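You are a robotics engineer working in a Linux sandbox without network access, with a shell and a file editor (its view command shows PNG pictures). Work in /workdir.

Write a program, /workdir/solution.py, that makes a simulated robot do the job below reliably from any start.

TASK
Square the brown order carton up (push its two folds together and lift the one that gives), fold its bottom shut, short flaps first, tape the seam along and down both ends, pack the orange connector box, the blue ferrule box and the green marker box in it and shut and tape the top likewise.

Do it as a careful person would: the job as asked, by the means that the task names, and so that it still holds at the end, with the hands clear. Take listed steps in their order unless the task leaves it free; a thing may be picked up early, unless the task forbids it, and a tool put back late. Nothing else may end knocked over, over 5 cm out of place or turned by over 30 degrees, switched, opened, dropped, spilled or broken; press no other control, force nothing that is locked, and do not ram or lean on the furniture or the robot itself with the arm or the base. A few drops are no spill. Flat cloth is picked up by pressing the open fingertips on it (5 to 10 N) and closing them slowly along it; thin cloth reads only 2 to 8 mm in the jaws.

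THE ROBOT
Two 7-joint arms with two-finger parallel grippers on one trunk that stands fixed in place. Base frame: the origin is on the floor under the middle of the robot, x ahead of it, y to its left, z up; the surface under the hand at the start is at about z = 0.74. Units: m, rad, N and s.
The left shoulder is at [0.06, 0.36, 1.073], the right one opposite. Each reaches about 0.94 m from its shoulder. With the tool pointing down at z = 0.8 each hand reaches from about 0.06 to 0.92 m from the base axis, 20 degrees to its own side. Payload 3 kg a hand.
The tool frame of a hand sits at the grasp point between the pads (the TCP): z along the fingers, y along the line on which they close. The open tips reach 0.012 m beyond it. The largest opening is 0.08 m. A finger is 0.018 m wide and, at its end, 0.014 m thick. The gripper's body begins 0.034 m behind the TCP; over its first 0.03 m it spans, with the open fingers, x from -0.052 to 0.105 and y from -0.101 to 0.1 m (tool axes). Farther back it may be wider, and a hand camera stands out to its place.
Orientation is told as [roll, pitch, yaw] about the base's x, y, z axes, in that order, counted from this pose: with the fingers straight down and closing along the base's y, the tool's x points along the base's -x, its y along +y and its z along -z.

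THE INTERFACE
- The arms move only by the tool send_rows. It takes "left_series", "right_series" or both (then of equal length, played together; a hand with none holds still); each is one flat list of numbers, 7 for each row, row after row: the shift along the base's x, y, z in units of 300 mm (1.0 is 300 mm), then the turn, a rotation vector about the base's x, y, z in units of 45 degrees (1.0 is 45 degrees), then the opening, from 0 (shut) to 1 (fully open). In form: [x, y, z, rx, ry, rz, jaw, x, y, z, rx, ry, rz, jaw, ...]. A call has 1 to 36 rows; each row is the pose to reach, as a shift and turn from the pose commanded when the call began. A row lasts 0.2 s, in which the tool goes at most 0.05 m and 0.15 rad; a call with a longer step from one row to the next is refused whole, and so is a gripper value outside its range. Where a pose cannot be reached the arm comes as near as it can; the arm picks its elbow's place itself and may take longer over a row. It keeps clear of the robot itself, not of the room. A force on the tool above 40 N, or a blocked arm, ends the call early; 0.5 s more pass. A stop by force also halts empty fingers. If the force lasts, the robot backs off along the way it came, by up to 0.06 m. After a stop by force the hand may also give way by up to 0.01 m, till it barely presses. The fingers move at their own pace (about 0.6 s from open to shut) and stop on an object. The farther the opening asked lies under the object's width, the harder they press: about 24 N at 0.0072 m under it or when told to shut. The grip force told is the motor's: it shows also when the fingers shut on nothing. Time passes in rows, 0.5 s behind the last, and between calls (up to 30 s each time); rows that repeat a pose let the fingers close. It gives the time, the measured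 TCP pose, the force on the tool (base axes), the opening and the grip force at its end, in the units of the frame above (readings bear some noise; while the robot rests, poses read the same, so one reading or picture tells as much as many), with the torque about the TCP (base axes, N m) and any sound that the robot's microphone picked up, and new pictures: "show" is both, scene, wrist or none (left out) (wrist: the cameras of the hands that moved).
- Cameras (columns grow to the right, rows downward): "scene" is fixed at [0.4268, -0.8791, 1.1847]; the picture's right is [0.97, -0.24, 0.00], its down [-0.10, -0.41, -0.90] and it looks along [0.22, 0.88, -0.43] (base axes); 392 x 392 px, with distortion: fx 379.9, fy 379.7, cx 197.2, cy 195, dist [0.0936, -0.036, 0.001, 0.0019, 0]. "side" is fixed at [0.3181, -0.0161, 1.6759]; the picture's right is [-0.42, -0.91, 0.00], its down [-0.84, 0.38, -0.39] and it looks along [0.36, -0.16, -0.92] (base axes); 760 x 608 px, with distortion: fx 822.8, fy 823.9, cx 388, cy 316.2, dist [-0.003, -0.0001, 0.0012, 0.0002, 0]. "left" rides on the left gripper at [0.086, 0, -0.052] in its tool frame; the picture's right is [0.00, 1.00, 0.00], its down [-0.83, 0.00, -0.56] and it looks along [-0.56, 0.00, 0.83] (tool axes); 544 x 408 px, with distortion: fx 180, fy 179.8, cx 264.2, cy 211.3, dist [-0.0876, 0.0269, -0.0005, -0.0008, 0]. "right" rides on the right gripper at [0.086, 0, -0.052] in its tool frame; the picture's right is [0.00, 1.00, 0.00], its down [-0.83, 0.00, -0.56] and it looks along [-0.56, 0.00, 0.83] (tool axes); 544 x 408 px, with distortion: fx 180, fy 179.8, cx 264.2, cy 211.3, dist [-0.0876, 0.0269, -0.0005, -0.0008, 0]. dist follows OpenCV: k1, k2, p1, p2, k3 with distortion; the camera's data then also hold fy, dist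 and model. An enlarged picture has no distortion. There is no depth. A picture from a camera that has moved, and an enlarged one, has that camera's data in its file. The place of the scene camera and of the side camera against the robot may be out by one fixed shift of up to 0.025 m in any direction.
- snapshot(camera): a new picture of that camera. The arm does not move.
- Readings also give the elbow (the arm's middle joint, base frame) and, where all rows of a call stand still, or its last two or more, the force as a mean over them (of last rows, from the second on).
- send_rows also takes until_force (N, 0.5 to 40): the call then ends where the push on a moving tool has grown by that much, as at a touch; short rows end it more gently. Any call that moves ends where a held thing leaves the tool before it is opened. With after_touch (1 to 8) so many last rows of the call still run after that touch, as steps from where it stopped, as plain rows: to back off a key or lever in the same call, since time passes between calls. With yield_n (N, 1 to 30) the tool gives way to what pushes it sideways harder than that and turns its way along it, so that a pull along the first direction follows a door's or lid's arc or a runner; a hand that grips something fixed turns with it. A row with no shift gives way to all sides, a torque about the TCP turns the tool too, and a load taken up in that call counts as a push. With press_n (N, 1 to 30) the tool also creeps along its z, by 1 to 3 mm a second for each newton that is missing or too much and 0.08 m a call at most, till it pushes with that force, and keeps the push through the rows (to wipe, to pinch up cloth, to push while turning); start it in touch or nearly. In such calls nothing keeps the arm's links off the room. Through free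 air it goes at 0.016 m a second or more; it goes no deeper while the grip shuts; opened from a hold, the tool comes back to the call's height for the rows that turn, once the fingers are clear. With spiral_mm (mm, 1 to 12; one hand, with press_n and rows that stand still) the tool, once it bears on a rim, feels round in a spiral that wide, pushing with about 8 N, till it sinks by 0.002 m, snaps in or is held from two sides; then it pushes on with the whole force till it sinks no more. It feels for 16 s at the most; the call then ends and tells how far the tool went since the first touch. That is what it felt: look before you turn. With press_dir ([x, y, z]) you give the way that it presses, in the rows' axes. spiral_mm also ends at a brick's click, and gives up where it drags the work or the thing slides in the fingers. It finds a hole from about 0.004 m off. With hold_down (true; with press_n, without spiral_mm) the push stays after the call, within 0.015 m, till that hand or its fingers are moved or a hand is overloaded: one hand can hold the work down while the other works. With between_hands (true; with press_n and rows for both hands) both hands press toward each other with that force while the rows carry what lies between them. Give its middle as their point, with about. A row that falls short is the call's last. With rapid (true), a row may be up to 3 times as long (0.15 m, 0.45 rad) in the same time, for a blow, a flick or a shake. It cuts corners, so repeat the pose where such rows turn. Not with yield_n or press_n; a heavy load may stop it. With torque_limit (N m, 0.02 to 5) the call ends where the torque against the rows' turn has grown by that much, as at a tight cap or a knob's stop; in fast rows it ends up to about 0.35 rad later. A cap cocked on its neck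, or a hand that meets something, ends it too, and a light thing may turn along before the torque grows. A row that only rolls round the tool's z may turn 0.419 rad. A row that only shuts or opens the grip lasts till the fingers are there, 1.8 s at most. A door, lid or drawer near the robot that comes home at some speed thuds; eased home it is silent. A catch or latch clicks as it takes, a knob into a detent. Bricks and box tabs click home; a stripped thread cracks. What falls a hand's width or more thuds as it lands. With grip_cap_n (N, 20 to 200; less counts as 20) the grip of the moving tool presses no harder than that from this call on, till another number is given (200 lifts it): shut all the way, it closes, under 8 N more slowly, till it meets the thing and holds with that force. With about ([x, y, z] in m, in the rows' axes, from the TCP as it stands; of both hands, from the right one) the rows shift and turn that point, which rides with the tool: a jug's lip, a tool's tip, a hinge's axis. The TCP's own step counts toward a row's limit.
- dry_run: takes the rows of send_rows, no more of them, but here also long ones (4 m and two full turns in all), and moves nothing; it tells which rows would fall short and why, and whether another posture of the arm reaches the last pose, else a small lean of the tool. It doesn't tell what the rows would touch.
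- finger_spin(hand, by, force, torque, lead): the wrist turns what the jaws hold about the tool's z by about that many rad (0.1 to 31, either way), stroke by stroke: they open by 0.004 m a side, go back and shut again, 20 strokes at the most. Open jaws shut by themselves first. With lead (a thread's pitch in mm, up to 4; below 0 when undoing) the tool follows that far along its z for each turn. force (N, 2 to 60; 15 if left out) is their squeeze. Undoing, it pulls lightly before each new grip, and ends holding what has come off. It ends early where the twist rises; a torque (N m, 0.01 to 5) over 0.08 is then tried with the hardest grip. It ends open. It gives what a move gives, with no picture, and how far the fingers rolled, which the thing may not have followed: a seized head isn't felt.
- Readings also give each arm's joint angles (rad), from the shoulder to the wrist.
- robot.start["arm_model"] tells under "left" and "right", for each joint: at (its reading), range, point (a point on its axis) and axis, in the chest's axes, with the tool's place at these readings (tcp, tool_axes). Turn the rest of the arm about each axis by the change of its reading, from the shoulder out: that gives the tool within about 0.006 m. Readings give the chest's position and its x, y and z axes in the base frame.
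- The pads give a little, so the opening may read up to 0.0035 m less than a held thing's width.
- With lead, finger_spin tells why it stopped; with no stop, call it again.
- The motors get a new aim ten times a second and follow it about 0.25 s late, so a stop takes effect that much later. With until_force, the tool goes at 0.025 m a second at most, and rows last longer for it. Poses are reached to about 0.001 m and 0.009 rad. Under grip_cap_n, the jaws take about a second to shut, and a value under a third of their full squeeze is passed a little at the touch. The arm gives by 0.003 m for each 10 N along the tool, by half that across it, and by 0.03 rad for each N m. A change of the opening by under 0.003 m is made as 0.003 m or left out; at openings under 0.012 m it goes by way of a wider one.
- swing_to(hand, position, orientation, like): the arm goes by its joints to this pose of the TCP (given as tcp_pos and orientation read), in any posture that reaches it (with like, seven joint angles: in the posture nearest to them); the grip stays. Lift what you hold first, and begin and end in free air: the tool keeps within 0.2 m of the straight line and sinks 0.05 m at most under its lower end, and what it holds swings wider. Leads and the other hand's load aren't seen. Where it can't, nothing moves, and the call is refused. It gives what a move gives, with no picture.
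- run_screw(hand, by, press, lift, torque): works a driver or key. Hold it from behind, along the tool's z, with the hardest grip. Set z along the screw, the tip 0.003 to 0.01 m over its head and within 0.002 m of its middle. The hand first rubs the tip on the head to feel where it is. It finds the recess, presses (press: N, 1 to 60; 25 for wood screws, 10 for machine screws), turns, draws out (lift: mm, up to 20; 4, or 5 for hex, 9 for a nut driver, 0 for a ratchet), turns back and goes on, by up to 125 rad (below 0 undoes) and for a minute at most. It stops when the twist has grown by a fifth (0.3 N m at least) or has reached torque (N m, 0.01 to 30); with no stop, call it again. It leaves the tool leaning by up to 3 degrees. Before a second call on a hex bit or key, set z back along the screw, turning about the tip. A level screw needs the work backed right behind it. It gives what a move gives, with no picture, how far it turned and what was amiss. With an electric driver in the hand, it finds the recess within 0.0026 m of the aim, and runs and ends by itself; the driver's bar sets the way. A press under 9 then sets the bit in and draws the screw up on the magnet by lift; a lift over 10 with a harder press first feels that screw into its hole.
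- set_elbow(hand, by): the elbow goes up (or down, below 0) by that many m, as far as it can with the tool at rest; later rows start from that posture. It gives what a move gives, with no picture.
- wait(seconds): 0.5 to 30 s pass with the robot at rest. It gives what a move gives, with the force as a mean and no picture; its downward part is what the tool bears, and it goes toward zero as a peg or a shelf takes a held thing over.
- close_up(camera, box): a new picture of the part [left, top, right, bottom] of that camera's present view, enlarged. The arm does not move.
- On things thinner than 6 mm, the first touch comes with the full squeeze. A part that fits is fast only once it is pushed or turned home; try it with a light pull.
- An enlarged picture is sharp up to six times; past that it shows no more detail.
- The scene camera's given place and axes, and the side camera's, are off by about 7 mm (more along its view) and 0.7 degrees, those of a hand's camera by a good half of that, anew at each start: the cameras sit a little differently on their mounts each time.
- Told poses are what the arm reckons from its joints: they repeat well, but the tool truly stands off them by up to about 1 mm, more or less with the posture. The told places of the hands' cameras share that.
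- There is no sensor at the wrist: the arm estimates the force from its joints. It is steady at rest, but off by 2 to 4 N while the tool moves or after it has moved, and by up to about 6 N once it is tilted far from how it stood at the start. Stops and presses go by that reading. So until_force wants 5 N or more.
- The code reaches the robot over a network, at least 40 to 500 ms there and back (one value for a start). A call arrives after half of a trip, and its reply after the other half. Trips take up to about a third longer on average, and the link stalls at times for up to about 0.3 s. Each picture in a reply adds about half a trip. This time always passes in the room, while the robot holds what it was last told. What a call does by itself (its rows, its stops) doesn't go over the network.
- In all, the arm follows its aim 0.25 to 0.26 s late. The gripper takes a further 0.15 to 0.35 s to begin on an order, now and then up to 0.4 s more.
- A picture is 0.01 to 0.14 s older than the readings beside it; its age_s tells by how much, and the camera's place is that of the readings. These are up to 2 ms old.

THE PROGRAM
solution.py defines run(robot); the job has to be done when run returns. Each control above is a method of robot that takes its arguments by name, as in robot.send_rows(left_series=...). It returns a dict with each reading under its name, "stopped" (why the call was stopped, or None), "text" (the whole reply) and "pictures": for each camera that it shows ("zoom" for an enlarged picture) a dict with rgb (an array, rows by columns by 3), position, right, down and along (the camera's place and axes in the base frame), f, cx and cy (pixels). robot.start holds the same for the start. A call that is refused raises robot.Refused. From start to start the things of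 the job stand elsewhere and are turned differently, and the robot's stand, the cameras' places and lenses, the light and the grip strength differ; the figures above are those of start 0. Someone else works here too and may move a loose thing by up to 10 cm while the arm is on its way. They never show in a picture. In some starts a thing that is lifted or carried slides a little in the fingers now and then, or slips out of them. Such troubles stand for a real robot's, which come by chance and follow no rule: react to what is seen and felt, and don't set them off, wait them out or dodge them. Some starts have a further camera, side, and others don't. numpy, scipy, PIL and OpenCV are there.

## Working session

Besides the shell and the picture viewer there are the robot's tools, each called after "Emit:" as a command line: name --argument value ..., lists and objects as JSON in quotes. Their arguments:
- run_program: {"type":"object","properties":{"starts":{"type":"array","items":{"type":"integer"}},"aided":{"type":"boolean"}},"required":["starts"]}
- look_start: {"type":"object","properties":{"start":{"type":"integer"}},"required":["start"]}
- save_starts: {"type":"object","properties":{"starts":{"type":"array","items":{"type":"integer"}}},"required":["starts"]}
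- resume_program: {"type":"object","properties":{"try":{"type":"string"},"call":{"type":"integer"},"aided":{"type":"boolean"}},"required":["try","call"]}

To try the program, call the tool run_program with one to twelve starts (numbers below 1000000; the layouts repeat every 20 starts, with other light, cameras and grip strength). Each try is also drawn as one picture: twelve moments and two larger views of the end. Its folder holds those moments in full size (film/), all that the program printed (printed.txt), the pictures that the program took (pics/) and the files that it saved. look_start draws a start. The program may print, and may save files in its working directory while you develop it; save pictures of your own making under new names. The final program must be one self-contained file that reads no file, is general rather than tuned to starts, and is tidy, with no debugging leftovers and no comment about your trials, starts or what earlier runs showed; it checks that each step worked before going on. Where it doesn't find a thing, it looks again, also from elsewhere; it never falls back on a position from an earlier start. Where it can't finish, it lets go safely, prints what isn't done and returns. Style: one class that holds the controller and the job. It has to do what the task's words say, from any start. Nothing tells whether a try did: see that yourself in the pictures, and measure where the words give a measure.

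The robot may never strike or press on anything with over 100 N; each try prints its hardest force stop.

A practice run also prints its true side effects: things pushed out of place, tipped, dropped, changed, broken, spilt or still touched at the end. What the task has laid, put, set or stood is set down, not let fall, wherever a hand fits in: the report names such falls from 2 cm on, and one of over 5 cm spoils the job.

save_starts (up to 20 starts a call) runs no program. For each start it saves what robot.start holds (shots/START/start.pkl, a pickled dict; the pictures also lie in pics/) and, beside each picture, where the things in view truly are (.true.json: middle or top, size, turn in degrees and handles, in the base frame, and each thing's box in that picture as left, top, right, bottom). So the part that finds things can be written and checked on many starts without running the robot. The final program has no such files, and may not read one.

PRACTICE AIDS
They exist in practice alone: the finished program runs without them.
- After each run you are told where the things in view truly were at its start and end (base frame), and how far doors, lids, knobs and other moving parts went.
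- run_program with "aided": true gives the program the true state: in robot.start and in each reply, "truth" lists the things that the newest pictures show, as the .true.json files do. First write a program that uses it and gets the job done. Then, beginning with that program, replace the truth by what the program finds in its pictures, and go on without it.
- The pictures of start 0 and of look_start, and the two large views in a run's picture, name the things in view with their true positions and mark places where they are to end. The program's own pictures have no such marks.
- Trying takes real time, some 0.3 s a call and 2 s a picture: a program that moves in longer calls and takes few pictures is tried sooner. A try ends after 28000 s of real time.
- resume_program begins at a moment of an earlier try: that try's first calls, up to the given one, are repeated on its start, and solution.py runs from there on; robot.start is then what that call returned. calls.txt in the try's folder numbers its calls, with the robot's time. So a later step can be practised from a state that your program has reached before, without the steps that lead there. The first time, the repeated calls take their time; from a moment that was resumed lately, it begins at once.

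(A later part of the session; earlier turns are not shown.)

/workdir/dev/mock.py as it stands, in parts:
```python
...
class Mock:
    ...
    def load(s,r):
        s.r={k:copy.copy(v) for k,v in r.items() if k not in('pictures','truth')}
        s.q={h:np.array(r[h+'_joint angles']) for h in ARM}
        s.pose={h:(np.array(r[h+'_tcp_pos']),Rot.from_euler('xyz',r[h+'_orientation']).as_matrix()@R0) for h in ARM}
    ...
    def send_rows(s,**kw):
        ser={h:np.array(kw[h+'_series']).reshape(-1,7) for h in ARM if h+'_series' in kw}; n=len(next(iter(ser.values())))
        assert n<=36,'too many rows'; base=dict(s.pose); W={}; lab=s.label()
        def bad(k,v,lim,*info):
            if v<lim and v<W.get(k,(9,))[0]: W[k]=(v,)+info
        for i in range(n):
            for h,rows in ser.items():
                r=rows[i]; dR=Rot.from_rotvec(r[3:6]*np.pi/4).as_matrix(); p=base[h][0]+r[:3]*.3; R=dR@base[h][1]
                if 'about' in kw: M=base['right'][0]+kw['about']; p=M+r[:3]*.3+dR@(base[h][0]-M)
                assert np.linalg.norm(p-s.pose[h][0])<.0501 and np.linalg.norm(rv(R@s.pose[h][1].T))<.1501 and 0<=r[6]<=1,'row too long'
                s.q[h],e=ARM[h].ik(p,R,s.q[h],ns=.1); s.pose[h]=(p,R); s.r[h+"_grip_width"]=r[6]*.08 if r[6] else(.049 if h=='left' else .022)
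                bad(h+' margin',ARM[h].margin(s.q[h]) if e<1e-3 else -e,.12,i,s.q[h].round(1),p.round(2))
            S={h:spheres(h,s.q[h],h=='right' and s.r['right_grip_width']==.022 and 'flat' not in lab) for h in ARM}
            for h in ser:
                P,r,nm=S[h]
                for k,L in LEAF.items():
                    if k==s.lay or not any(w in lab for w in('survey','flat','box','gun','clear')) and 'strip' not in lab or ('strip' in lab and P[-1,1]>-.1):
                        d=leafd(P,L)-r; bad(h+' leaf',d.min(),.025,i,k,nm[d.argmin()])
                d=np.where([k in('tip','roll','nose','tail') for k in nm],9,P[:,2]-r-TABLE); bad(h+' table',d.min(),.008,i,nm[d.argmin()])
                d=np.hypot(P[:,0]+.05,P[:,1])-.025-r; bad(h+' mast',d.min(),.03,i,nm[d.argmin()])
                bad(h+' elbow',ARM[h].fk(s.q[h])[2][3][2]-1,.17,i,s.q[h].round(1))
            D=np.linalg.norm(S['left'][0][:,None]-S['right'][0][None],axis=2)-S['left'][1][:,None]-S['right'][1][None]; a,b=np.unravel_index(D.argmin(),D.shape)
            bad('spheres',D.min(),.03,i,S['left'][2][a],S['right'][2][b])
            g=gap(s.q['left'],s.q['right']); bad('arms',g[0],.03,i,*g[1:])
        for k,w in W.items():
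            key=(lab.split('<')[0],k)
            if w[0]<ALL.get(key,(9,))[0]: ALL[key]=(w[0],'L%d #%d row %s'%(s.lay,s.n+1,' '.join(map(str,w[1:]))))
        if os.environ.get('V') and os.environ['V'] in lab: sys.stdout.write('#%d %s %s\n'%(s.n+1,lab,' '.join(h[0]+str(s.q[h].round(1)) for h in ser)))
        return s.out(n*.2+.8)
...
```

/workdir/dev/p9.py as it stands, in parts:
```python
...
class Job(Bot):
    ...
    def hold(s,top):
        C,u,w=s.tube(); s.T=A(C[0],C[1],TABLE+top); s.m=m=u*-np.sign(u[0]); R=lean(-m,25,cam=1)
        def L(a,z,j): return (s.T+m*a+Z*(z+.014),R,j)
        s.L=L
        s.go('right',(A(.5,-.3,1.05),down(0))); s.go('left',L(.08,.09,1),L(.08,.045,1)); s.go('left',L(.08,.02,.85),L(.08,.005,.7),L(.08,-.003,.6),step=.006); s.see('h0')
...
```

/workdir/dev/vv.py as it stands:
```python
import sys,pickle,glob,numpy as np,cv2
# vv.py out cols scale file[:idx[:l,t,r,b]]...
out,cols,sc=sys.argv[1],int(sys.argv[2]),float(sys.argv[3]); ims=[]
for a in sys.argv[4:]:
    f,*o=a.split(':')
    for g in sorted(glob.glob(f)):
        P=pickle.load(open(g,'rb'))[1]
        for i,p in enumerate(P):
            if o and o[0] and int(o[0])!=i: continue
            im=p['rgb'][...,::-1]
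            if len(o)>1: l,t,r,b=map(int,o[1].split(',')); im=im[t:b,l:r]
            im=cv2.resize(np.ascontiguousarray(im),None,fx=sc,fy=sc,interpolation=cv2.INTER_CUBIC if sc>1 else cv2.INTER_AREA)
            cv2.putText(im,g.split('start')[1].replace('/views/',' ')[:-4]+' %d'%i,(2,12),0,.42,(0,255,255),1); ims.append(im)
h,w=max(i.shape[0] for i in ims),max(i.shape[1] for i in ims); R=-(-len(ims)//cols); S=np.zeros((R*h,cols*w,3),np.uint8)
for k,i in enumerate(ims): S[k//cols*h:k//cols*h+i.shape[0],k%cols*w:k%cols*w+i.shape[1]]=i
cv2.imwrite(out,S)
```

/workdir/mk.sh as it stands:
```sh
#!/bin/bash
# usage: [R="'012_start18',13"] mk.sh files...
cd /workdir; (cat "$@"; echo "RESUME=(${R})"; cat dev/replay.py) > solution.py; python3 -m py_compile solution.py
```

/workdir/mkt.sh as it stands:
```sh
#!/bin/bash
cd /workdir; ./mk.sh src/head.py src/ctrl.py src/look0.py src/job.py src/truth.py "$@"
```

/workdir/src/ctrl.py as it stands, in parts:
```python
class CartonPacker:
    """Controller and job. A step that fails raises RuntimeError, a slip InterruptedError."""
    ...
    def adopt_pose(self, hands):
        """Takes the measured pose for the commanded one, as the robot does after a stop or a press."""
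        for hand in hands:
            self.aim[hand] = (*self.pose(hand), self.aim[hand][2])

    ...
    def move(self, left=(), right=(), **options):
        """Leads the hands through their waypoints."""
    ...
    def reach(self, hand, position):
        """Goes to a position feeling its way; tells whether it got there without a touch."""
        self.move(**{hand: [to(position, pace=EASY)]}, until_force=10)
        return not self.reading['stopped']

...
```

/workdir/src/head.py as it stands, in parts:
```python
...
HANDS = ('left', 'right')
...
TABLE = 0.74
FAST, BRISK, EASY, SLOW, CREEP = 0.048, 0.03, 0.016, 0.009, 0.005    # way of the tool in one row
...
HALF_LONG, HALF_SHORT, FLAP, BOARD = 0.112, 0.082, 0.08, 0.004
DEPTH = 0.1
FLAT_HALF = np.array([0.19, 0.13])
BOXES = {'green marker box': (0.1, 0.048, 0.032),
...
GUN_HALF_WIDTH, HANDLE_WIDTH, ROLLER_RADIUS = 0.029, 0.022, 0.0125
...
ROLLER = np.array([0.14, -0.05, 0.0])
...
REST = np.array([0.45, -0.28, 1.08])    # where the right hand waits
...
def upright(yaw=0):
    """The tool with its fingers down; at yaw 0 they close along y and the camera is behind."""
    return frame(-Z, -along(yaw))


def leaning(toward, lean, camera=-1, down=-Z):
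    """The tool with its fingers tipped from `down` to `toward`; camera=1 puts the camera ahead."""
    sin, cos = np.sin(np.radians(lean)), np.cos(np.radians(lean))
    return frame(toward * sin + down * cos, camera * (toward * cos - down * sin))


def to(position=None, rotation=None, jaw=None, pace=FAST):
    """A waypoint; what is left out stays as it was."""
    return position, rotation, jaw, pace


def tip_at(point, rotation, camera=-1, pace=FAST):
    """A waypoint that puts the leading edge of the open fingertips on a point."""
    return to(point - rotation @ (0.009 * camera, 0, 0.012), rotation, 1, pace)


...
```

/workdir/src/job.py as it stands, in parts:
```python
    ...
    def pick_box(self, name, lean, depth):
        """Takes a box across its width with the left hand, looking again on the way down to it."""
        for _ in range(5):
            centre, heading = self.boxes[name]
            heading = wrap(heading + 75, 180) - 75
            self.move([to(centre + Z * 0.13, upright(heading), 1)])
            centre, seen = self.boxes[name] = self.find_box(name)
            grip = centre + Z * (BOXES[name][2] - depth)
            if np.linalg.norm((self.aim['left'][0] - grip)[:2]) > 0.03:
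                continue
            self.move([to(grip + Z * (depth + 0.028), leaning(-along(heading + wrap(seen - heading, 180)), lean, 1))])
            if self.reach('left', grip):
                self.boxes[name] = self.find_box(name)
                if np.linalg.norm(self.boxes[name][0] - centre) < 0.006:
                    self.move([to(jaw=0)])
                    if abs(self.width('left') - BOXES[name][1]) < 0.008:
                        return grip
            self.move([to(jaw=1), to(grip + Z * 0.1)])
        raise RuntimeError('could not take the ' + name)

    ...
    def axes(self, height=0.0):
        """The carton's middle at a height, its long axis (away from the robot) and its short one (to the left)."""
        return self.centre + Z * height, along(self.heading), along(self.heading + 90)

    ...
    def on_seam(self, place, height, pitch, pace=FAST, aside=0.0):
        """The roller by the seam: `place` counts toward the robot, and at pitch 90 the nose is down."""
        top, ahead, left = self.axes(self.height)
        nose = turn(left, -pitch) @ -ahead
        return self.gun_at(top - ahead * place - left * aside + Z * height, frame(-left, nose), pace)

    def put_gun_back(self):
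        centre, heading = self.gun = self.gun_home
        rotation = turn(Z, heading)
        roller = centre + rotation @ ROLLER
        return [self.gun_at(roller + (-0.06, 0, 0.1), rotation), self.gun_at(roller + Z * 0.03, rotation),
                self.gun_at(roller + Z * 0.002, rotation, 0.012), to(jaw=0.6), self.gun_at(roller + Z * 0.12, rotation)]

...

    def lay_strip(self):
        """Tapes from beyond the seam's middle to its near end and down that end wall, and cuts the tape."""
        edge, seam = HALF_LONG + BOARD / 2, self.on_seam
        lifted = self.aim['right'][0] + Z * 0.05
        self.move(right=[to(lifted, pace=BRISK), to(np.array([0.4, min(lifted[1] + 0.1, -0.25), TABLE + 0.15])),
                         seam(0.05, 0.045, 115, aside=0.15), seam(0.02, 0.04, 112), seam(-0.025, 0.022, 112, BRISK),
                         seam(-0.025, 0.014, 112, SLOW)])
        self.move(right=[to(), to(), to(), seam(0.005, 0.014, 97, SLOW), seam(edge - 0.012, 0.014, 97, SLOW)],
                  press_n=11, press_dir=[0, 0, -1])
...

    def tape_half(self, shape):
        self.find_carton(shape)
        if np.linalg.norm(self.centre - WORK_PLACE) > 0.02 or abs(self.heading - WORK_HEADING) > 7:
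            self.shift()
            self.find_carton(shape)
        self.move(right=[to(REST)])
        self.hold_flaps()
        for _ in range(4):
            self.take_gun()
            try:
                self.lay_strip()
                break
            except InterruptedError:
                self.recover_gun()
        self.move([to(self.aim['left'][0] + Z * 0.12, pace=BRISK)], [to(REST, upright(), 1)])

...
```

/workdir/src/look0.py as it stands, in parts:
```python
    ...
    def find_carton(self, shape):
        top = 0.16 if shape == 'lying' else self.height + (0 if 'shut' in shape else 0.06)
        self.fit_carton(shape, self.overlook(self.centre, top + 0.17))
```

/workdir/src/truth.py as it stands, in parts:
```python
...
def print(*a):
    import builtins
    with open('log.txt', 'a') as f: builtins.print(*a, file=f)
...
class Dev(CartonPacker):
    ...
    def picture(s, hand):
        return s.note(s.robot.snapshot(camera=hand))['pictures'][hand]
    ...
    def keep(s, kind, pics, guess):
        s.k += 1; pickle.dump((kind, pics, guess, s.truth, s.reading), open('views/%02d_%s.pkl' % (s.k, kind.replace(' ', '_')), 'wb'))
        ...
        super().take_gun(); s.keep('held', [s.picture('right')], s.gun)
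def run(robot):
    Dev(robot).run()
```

```bash
cd /workdir && python - <<'E'
s=open('src/job.py').read()
a=s.index('    def lay_strip(self'); b=s.index('    def tape_half')
s=s[:a]+'''    def roller_on_seam(self):
        """Where the roller is, as place and height in the terms of on_seam."""
        top, ahead, _ = self.axes(self.height)
        (position, rotation, _), (grip, hold) = self.aim['right'], self.gun_in_hand
        roller = position + rotation @ hold.T @ (ROLLER - grip)
        return (top - roller) @ ahead, (roller - top)[2]

    def tape_along(self):
        """Rolls tape on from beyond the seam's middle to its near end."""
        lifted, seam = self.aim['right'][0] + Z * 0.05, self.on_seam
        self.move(right=[to(lifted, pace=BRISK), to(np.array([0.4, min(lifted[1] + 0.1, -0.25), TABLE + 0.15])),
                         seam(0.05, 0.045, 115, aside=0.15), seam(0.02, 0.04, 112)])
        self.find_held_gun()
        self.move(right=[seam(-0.025, 0.03, 112, BRISK), seam(-0.025, 0.021, 112, SLOW)])
        self.move(right=[to()] * 6 + [seam(0.005, 0.021, 97, SLOW), seam(EDGE - 0.009, 0.021, 97, SLOW)],
                  press_n=11, press_dir=[0, 0, -1])
        if 'rip' not in self.heard:
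            print('no tape was drawn on the seam')
        self.gun_in_hand[0][0] -= self.roller_on_seam()[1] - ROLLER_RADIUS

    def tape_down(self):
        """Leads the tape round the edge and down the near wall while the left hand backs the far one, and cuts it."""
        top, ahead, _ = self.axes(self.height)
        seam = self.on_seam

        def back(gap, height, pace):
            return tip_at(top + ahead * (EDGE + gap) + Z * height, leaning(-ahead, 45), pace=pace)

        def corner(angle, radius):
            sin, cos = np.sin(np.radians(angle)), np.cos(np.radians(angle))
            return seam(EDGE + radius * sin, radius * cos, 97 + 69 * angle / 90, CREEP)

        self.move([to(), back(-0.02, 0.025, EASY), back(0.014, 0.012, EASY), back(0.012, -0.024, EASY),
                   back(0.001, -0.024, CREEP)],
                  [corner(0, 0.013), corner(30, 0.014), corner(60, 0.015), corner(90, 0.016)])
        self.adopt_pose(['right'])
        self.move(right=[seam(EDGE + 0.015, -0.006, 166, CREEP)])
        self.move(right=[to()] * 5 + [seam(EDGE + 0.015, -LEG, 166, 0.004), to()],
                  press_n=13, press_dir=[float(number) for number in ahead])
        if 'rip' not in self.heard:
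            print('no tape was drawn on the wall')
        wall = self.roller_on_seam()[0] + 0.003
        self.move(right=[*(seam(wall, -LEG, pitch) for pitch in (145, 137, 129)), to()])
        if 'snap' not in self.heard:
            print('the tape was not cut')
        self.move([back(0.015, -0.024, EASY), back(0.015, 0.1, FAST)],
                  [seam(0.15, -LEG, 130, EASY), seam(0.15, 0.01, 105), seam(0.08, 0.02, 120, aside=0.17)])
        self.adopt_pose(HANDS)

'''+s[b:]
s=s.replace('''                self.lay_strip()
''','''                self.tape_along()
                self.tape_down()
                self.move(right=self.put_gun_back())
''')
s=s.replace("self.move([to(self.aim['left'][0] + Z * 0.12, pace=BRISK)], [to(REST, upright(), 1)])","self.move(right=[to(REST, upright(), 1)])")
s=s.replace("lean, 1))])\n            if self.reach('left', grip):","lean, 1), 0.87)])\n            if self.reach('left', grip):")
s=s.replace("self.move([to(jaw=1), to(grip + Z * 0.1)])","self.move([to(jaw=0.87), to(grip + Z * 0.1)])")
open('src/job.py','w').write(s)
s=open('src/head.py').read()
s=s.replace("DEPTH = 0.1\n","DEPTH, EDGE = 0.1, HALF_LONG + BOARD / 2\nLEG = 0.046    # how far the tape goes down an end wall\n")
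open('src/head.py','w').write(s)
s=open('src/truth.py').read()
s=s.replace('''def run(robot):''','''    def find_held_gun(s):
        s.keep('hover', [s.picture('right')], s.gun)
def run(robot):''')
open('src/truth.py','w').write(s)
s=open('dev/mock.py').read()
s=s.replace("'strip' not in lab or ('strip' in lab and","'tape_' not in lab or ('tape_' in lab and")
open('dev/mock.py','w').write(s)
E
./mkt.sh && python dev/mock.py 17 13 2>&1 | cut -c1-170 | grep -E "^mock|Err|tape"; grep -n "^#2[0-9][0-9].*\(hold_flaps\|take_gun\|lay_strip\)" runs/042_start19/log.txt | head -8 | cut -c1-60
```

```text
mock 17: calls 258, t 630 swings 20 
mock 13: calls 260, t 632 swings 22 
tape_along spheres 0.017 L13 #247 row 8 wr- body
tape_half right margin 0.096 L17 #84 row 11 [ 0.3 -0.3 -1. 2.9 -0.7 0.5 -0. ] [ 0.34 -0.51 0.87]
tape_down left leaf 0.004 L17 #213 row 1 13 l7
tape_down left elbow 0.155 L17 #213 row 1 [-0.1 1.1 0.5 1.1 -0.1 1.7 -2.6]
tape_down right elbow 0.143 L13 #214 row 4 [ 2.4 -1.4 -1.5 2.5 1.6 0.1 -0.2]
167:#208 t497 hold_flaps<tape_half |l p[0.594 0.141 0.86 ] e
168:#209 t500 take_gun<take_gun |r p[ 0.478 -0.365  0.937] 
170:#211 t501 take_gun<take_gun |r p[ 0.478 -0.366  0.822] 
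171:#212 t504 reach<take_gun |r p[ 0.478 -0.365  0.767] 
172:#213 t506 take_gun<take_gun |r p[ 0.478 -0.366  0.767] w
173:#215 t512 lay_strip<tape_half |r p[0.484 0.12  1.043] w2
174:#216 t516 lay_strip<tape_half |r p[0.409 0.103 1.043] e[
175:#217 t524 lay_strip<tape_half |r p[0.251 0.068 0.98 ] e[
```

```bash
cd /workdir && cat > dev/x1.py <<'E'

_shift = CartonPacker.shift
def shift(s, quarter=False):
    _shift(s, quarter); s.find_carton('bottom shut'); raise SystemExit
CartonPacker.shift = shift
E
R="'042_start19',77" ./mkt.sh dev/x1.py
```

```text
(no output)
```

Emit:
resume_program --try "042_start19" --call 77 --aided true

```text
start 19: the program ran to its end; ended at 235 s after 24 calls; force stops 0; side effects: none; picture: runs/043_start19/film.png
truly, at the start (base frame, m): orange connector box middle [0.404, 0.239, 0.76], turned 95.0 degrees; brown order carton inside top [0.409, -0.012, 0.823], turned -10.0 degrees; blue ferrule box middle [0.719, 0.178, 0.758], turned -4.0 degrees; green marker box middle [0.567, 0.216, 0.756], turned 36.0 degrees; brown order carton back bottom flap middle [0.559, -0.085, 0.751], turned to 0.0 degrees (shut 90.0, open 0.0); brown order carton right bottom flap middle [0.589, -0.086, 0.745], turned to -0.0 degrees (shut 90.0, open 0.0); brown order carton left top flap middle [0.402, 0.124, 0.748], turned to 0.0 degrees (shut 90.0, open 0.0); brown order carton back wall middle [0.574, 0.005, 0.751], turned to 178.0 degrees (shut 90.0, open 0.0); brown order carton front top flap middle [0.432, 0.122, 0.742], turned to 0.0 degrees (shut 90.0, open 0.0); brown order carton front bottom flap middle [0.401, -0.058, 0.742], turned to 0.0 degrees (shut 90.0, open 0.0); brown order carton left bottom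 flap middle [0.372, -0.049, 0.748], turned to 0.0 degrees (shut 90.0, open 0.0); brown order carton right wall middle [0.604, 0.0, 0.745], turned to 2.0 degrees (shut 90.0, open 0.0); blue tape gun middle [0.507, -0.33, 0.769], turned 30.0 degrees; brown order carton left wall middle [0.387, 0.037, 0.748], turned to 2.0 degrees (shut 90.0, open 0.0); brown order carton back top flap middle [0.59, 0.095, 0.751], turned to 0.0 degrees (shut 90.0, open 0.0); brown order carton right top flap middle [0.619, 0.086, 0.745], turned to -0.0 degrees (shut 90.0, open 0.0)
truly, at the end (base frame, m): brown order carton middle [0.579, 0.144, 0.871], turned 109.0 degrees; orange connector box middle [0.641, 0.325, 0.76], turned 90.0 degrees; brown order carton inside top [0.502, 0.118, 0.916], turned 109.0 degrees; blue ferrule box middle [0.802, 0.325, 0.758], turned -90.0 degrees; green marker box middle [0.721, 0.325, 0.756], turned 90.0 degrees; brown order carton right bottom flap middle [0.477, 0.188, 0.916], turned to 93.2 degrees (shut 90.0, open 0.0); brown order carton left bottom flap middle [0.525, 0.054, 0.918], turned to 90.8 degrees (shut 90.0, open 0.0); brown order carton right wall middle [0.465, 0.227, 0.871], turned to 87.6 degrees (shut 90.0, open 0.0); brown order carton back bottom flap middle [0.461, 0.111, 0.922], turned to 90.3 degrees (shut 90.0, open 0.0); brown order carton left wall middle [0.536, 0.015, 0.871], turned to 87.6 degrees (shut 90.0, open 0.0); brown order carton front bottom flap middle [0.541, 0.131, 0.922], turned to 90.3 degrees (shut 90.0, open 0.0); brown order carton back wall middle [0.422, 0.098, 0.871], turned to 92.4 degrees (shut 90.0, open 0.0); brown order carton right top flap middle [0.465, 0.227, 0.784], turned to 0.0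 degrees (shut 90.0, open 0.0); brown order carton left top flap middle [0.536, 0.015, 0.784], turned to 0.2 degrees (shut 90.0, open 0.0); brown order carton back top flap middle [0.423, 0.098, 0.78], turned to 0.8 degrees (shut 90.0, open 0.0); brown order carton front top flap middle [0.579, 0.143, 0.78], turned to 1.0 degrees (shut 90.0, open 0.0)
truly, parts that move: brown order carton back bottom flap turns from 90 (shut) to 0 (open) degrees: 0 at the start, -0.5 to 90.4 on the way, 90.3 at the end; brown order carton right bottom flap turns from 90 (shut) to 0 (open) degrees: -0 at the start, -0.1 to 166.7 on the way, 93.2 at the end; brown order carton left top flap turns from 90 (shut) to 0 (open) degrees: 0 at the start, 0 to 0.4 on the way, 0.2 at the end; brown order carton back wall turns from 90 (shut) to 0 (open) degrees: 178 at the start, 90.6 to 178 on the way, 92.4 at the end; brown order carton front top flap turns from 90 (shut) to 0 (open) degrees: 0 at the start, 0 to 1.3 on the way, 1 at the end; brown order carton front bottom flap turns from 90 (shut) to 0 (open) degrees: 0 at the start, -0.6 to 90.4 on the way, 90.3 at the end; brown order carton left bottom flap turns from 90 (shut) to 0 (open) degrees: 0 at the start, 0 to 165.4 on the way, 90.8 at the end; brown order carton right wall turns from 90 (shut) to 0 (open) degrees: 2 at the start, 2 to 89.5 on the way, 87.6 at the end
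```

```bash
cd /workdir; M="s/xx//" ./lgs 200 30 | grep -v overlook | sed 's/<[a-z_<>]*//'; python dev/vv.py v.png 3 0.9 'runs/043_start19/views/1[5-7]_[gh]*.pkl' 'runs/043_start19/views/19*shut.pkl'  'runs/043_start19/views/02*.pkl'
```

```text
/workdir/runs/043_start19
======== live from here 77
#78 t176 tape_along |r p[0.429 0.11 1.146] F[-5. 2. -5.] w21.9 g41 M[-0.2 0. -0.3] 
#80 t177 tape_along |r p[0.474 0.12 1.127] w21.9 g41 M[-0.5 0.1 -0.1] 
#81 t182 tape_along |r p[0.395 0.104 1.121] e[0.8 1.2 -9.9] F[-2. 2. 7.] w21.9 g41 M[-0.2 -0.2 -0.3] heard: rip, rip, rip 
#82 t190 tape_down |l p[0.627 0.15 0.94] |r p[0.24 0.069 1.062] e[-0.4 -0.4 -5.5] F[-4. -0. -5.] w21.9 g41 M[0. 0.4 -0.4] 
#83 t195 tape_down |l p[0.614 0.148 0.904] |r p[0.195 0.059 0.996] e[-0.1 -1.1 -4.9] w21.9 g41 M[-0.3 0.1 -0.1] 
#84 t196 tape_down |r p[0.196 0.061 0.995] F[-5. 1. -4.] w21.9 g41 M[-0.2 0.2 -0.1] 
#85 t199 tape_down |r p[0.205 0.063 0.955] e[8.7 2.5 -0.4] F[-11. 0. -6.] w21.9 g40 M[-0.3 0.8 -0.1] heard: rip, rip 
#86 t201 tape_down |r p[0.28 0.078 1.041] e[1.5 0.4 0.1] F[-10. -1. -5.] w21.9 g41 M[-0.4 0.8 -0.5] heard: snap 
#87 t204 tape_down |l p[0.628 0.151 1.028] |r p[0.386 -0.073 1.118] e[2.4 0.3 0.1] w21.9 g41 M[-0.3 0.2 -0.2] 
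#88 t210 tape_half |r p[0.481 -0.365 0.887] 
#89 t211 tape_half |r p[0.45 -0.28 1.08] 
 bottom shut [0.4905 0.1225] 14.2 d [4. 2.] 2.1 z 0.871 0.871 kbf=90 ktf=1 fbf=90 ftf=1 lbf=91 lw=88 rbf=93 
#96 t228 shift |l p[0.511 0.231 0.912] |r p[0.485 0.009 0.911] 
#97 t230 shift |l p[0.55 0.236 1.012] |r p[0.45 0.004 1.011] 
 bottom shut [0.5005 0.121] 108.5 d [1. 1.] 6.5 z 0.871 0.871 kbf=90 ktf=1 fbf=90 ftf=1 lbf=91 lw=88 rbf=93 
```

View /workdir/v.png

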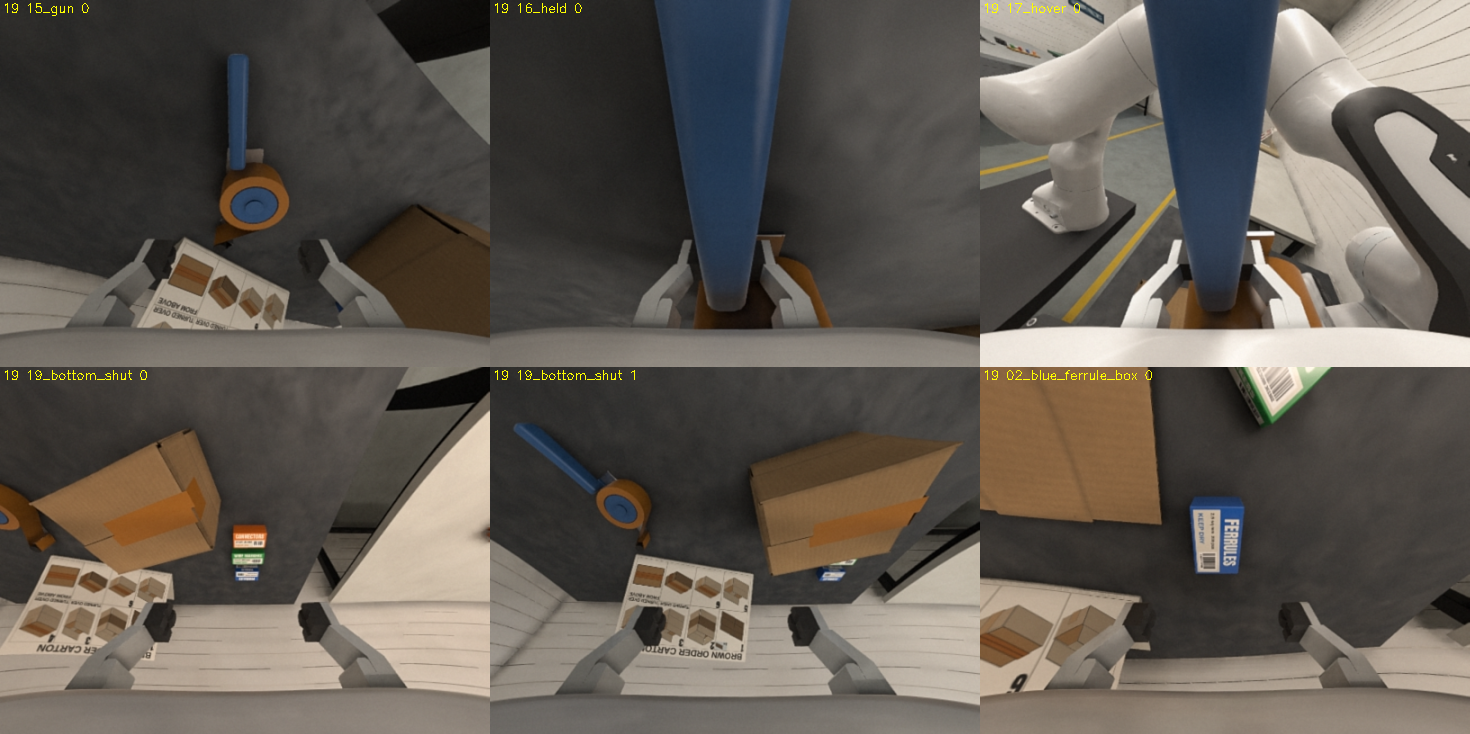

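```bash
cd /workdir && python dev/vv.py v.png 4 0.7 'runs/039_start1[039]/views/01*.pkl' 'runs/039_start[34]/views/01*.pkl' 'runs/039_start17/views/01*.pkl'; python - <<'E'
import pickle,glob,numpy as np
np.set_printoptions(precision=2,suppress=True,linewidth=200)
for n in range(20):
    s=pickle.load(open('shots/%d/start.pkl'%n,'rb')); o='%2d'%n
    for h in('left','right'):
        p=s['pictures'][h]; im=p['rgb'].astype(float)+1
        g=np.median(im[380:400,200:340].reshape(-1,3),0); t=np.median(im[:250].reshape(-1,3),0)
        o+=' | grip %3.0f %s all %3.0f %s'%(g[1],np.log(g[[0,2]]/g[1]),t[1],np.log(t[[0,2]]/t[1]))
    print(o, p['rgb'].shape, round(p['f']),round(p['cx']),round(p['cy']))
E
```

```text
 0 | grip 102 [ 0.04 -0.05] all  65 [ 0.03 -0.08] | grip 116 [ 0.06 -0.1 ] all  56 [ 0.05 -0.11] (408, 544, 3) 180 264 211
 1 | grip 130 [ 0.03 -0.04] all  83 [ 0.01 -0.13] | grip 131 [ 0.02 -0.05] all  64 [ 0.   -0.08] (408, 544, 3) 180 264 211
 2 | grip 140 [-0.07  0.  ] all  71 [-0.07 -0.01] | grip 122 [ 0.   -0.02] all  63 [-0.02 -0.02] (408, 544, 3) 180 264 211
 3 | grip 165 [ 0.01 -0.01] all  95 [ 0.   -0.09] | grip 141 [ 0.06 -0.05] all  63 [ 0.02 -0.07] (408, 544, 3) 180 264 211
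 4 | grip 197 [ 0.03 -0.06] all  91 [ 0.01 -0.12] | grip 146 [ 0.09 -0.08] all  71 [ 0.09 -0.09] (408, 544, 3) 180 264 211
 5 | grip 153 [ 0.01 -0.02] all  77 [ 0.01 -0.1 ] | grip 154 [ 0.06 -0.07] all  72 [ 0.03 -0.06] (408, 544, 3) 180 264 211
 6 | grip 127 [ 0.04 -0.02] all  77 [ 0.01 -0.01] | grip 108 [ 0.08 -0.04] all  50 [ 0.02 -0.02] (408, 544, 3) 180 264 211
 7 | grip 182 [ 0.05 -0.08] all  84 [ 0.02 -0.1 ] | grip 158 [ 0.03 -0.03] all  87 [ 0.02 -0.07] (408, 544, 3) 180 264 211
 8 | grip  85 [ 0.1  -0.07] all  49 [ 0.08 -0.13] | grip 134 [ 0.   -0.04] all  62 [-0.02 -0.03] (408, 544, 3) 180 264 211
 9 | grip 154 [ 0.05 -0.06] all  87 [ 0.07 -0.12] | grip 147 [ 0.09 -0.1 ] all  74 [ 0.07 -0.1 ] (408, 544, 3) 180 264 211
10 | grip 132 [ 0.05 -0.08] all  73 [ 0.03 -0.13] | grip 142 [ 0.01 -0.04] all  67 [ 0.01 -0.09] (408, 544, 3) 180 264 211
11 | grip 162 [ 0.04 -0.08] all  77 [ 0.01 -0.03] | grip 145 [ 0.09 -0.09] all  62 [ 0.08 -0.08] (408, 544, 3) 180 264 211
12 | grip 119 [ 0.07 -0.1 ] all  73 [ 0.09 -0.16] | grip 163 [ 0.08 -0.14] all  58 [ 0.08 -0.11] (408, 544, 3) 180 264 211
13 | grip 134 [ 0.03 -0.03] all  80 [ 0.04 -0.05] | grip 143 [ 0.03 -0.07] all  71 [ 0.03 -0.07] (408, 544, 3) 180 264 211
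14 | grip 111 [ 0.02 -0.04] all  69 [ 0.01 -0.11] | grip 121 [ 0.05 -0.07] all  73 [ 0.04 -0.15] (408, 544, 3) 180 264 211
15 | grip 146 [ 0.06 -0.08] all  80 [ 0.05 -0.13] | grip 144 [ 0.05 -0.06] all  78 [ 0.04 -0.09] (408, 544, 3) 180 264 211
16 | grip 148 [ 0.   -0.02] all  87 [-0.02 -0.05] | grip 138 [ 0.04 -0.04] all  73 [ 0.01 -0.06] (408, 544, 3) 180 264 211
17 | grip 118 [ 0.05 -0.03] all  60 [ 0.05 -0.02] | grip 130 [ 0.04 -0.02] all  70 [ 0.03 -0.03] (408, 544, 3) 180 264 211
18 | grip 128 [ 0.1  -0.16] all  56 [ 0.09 -0.22] | grip 116 [ 0.07 -0.12] all  65 [ 0.07 -0.15] (408, 544, 3) 180 264 211
19 | grip 131 [ 0.07 -0.07] all  73 [ 0.08 -0.15] | grip 120 [ 0.05 -0.07] all  55 [ 0.02 -0.06] (408, 544, 3) 180 264 211
```

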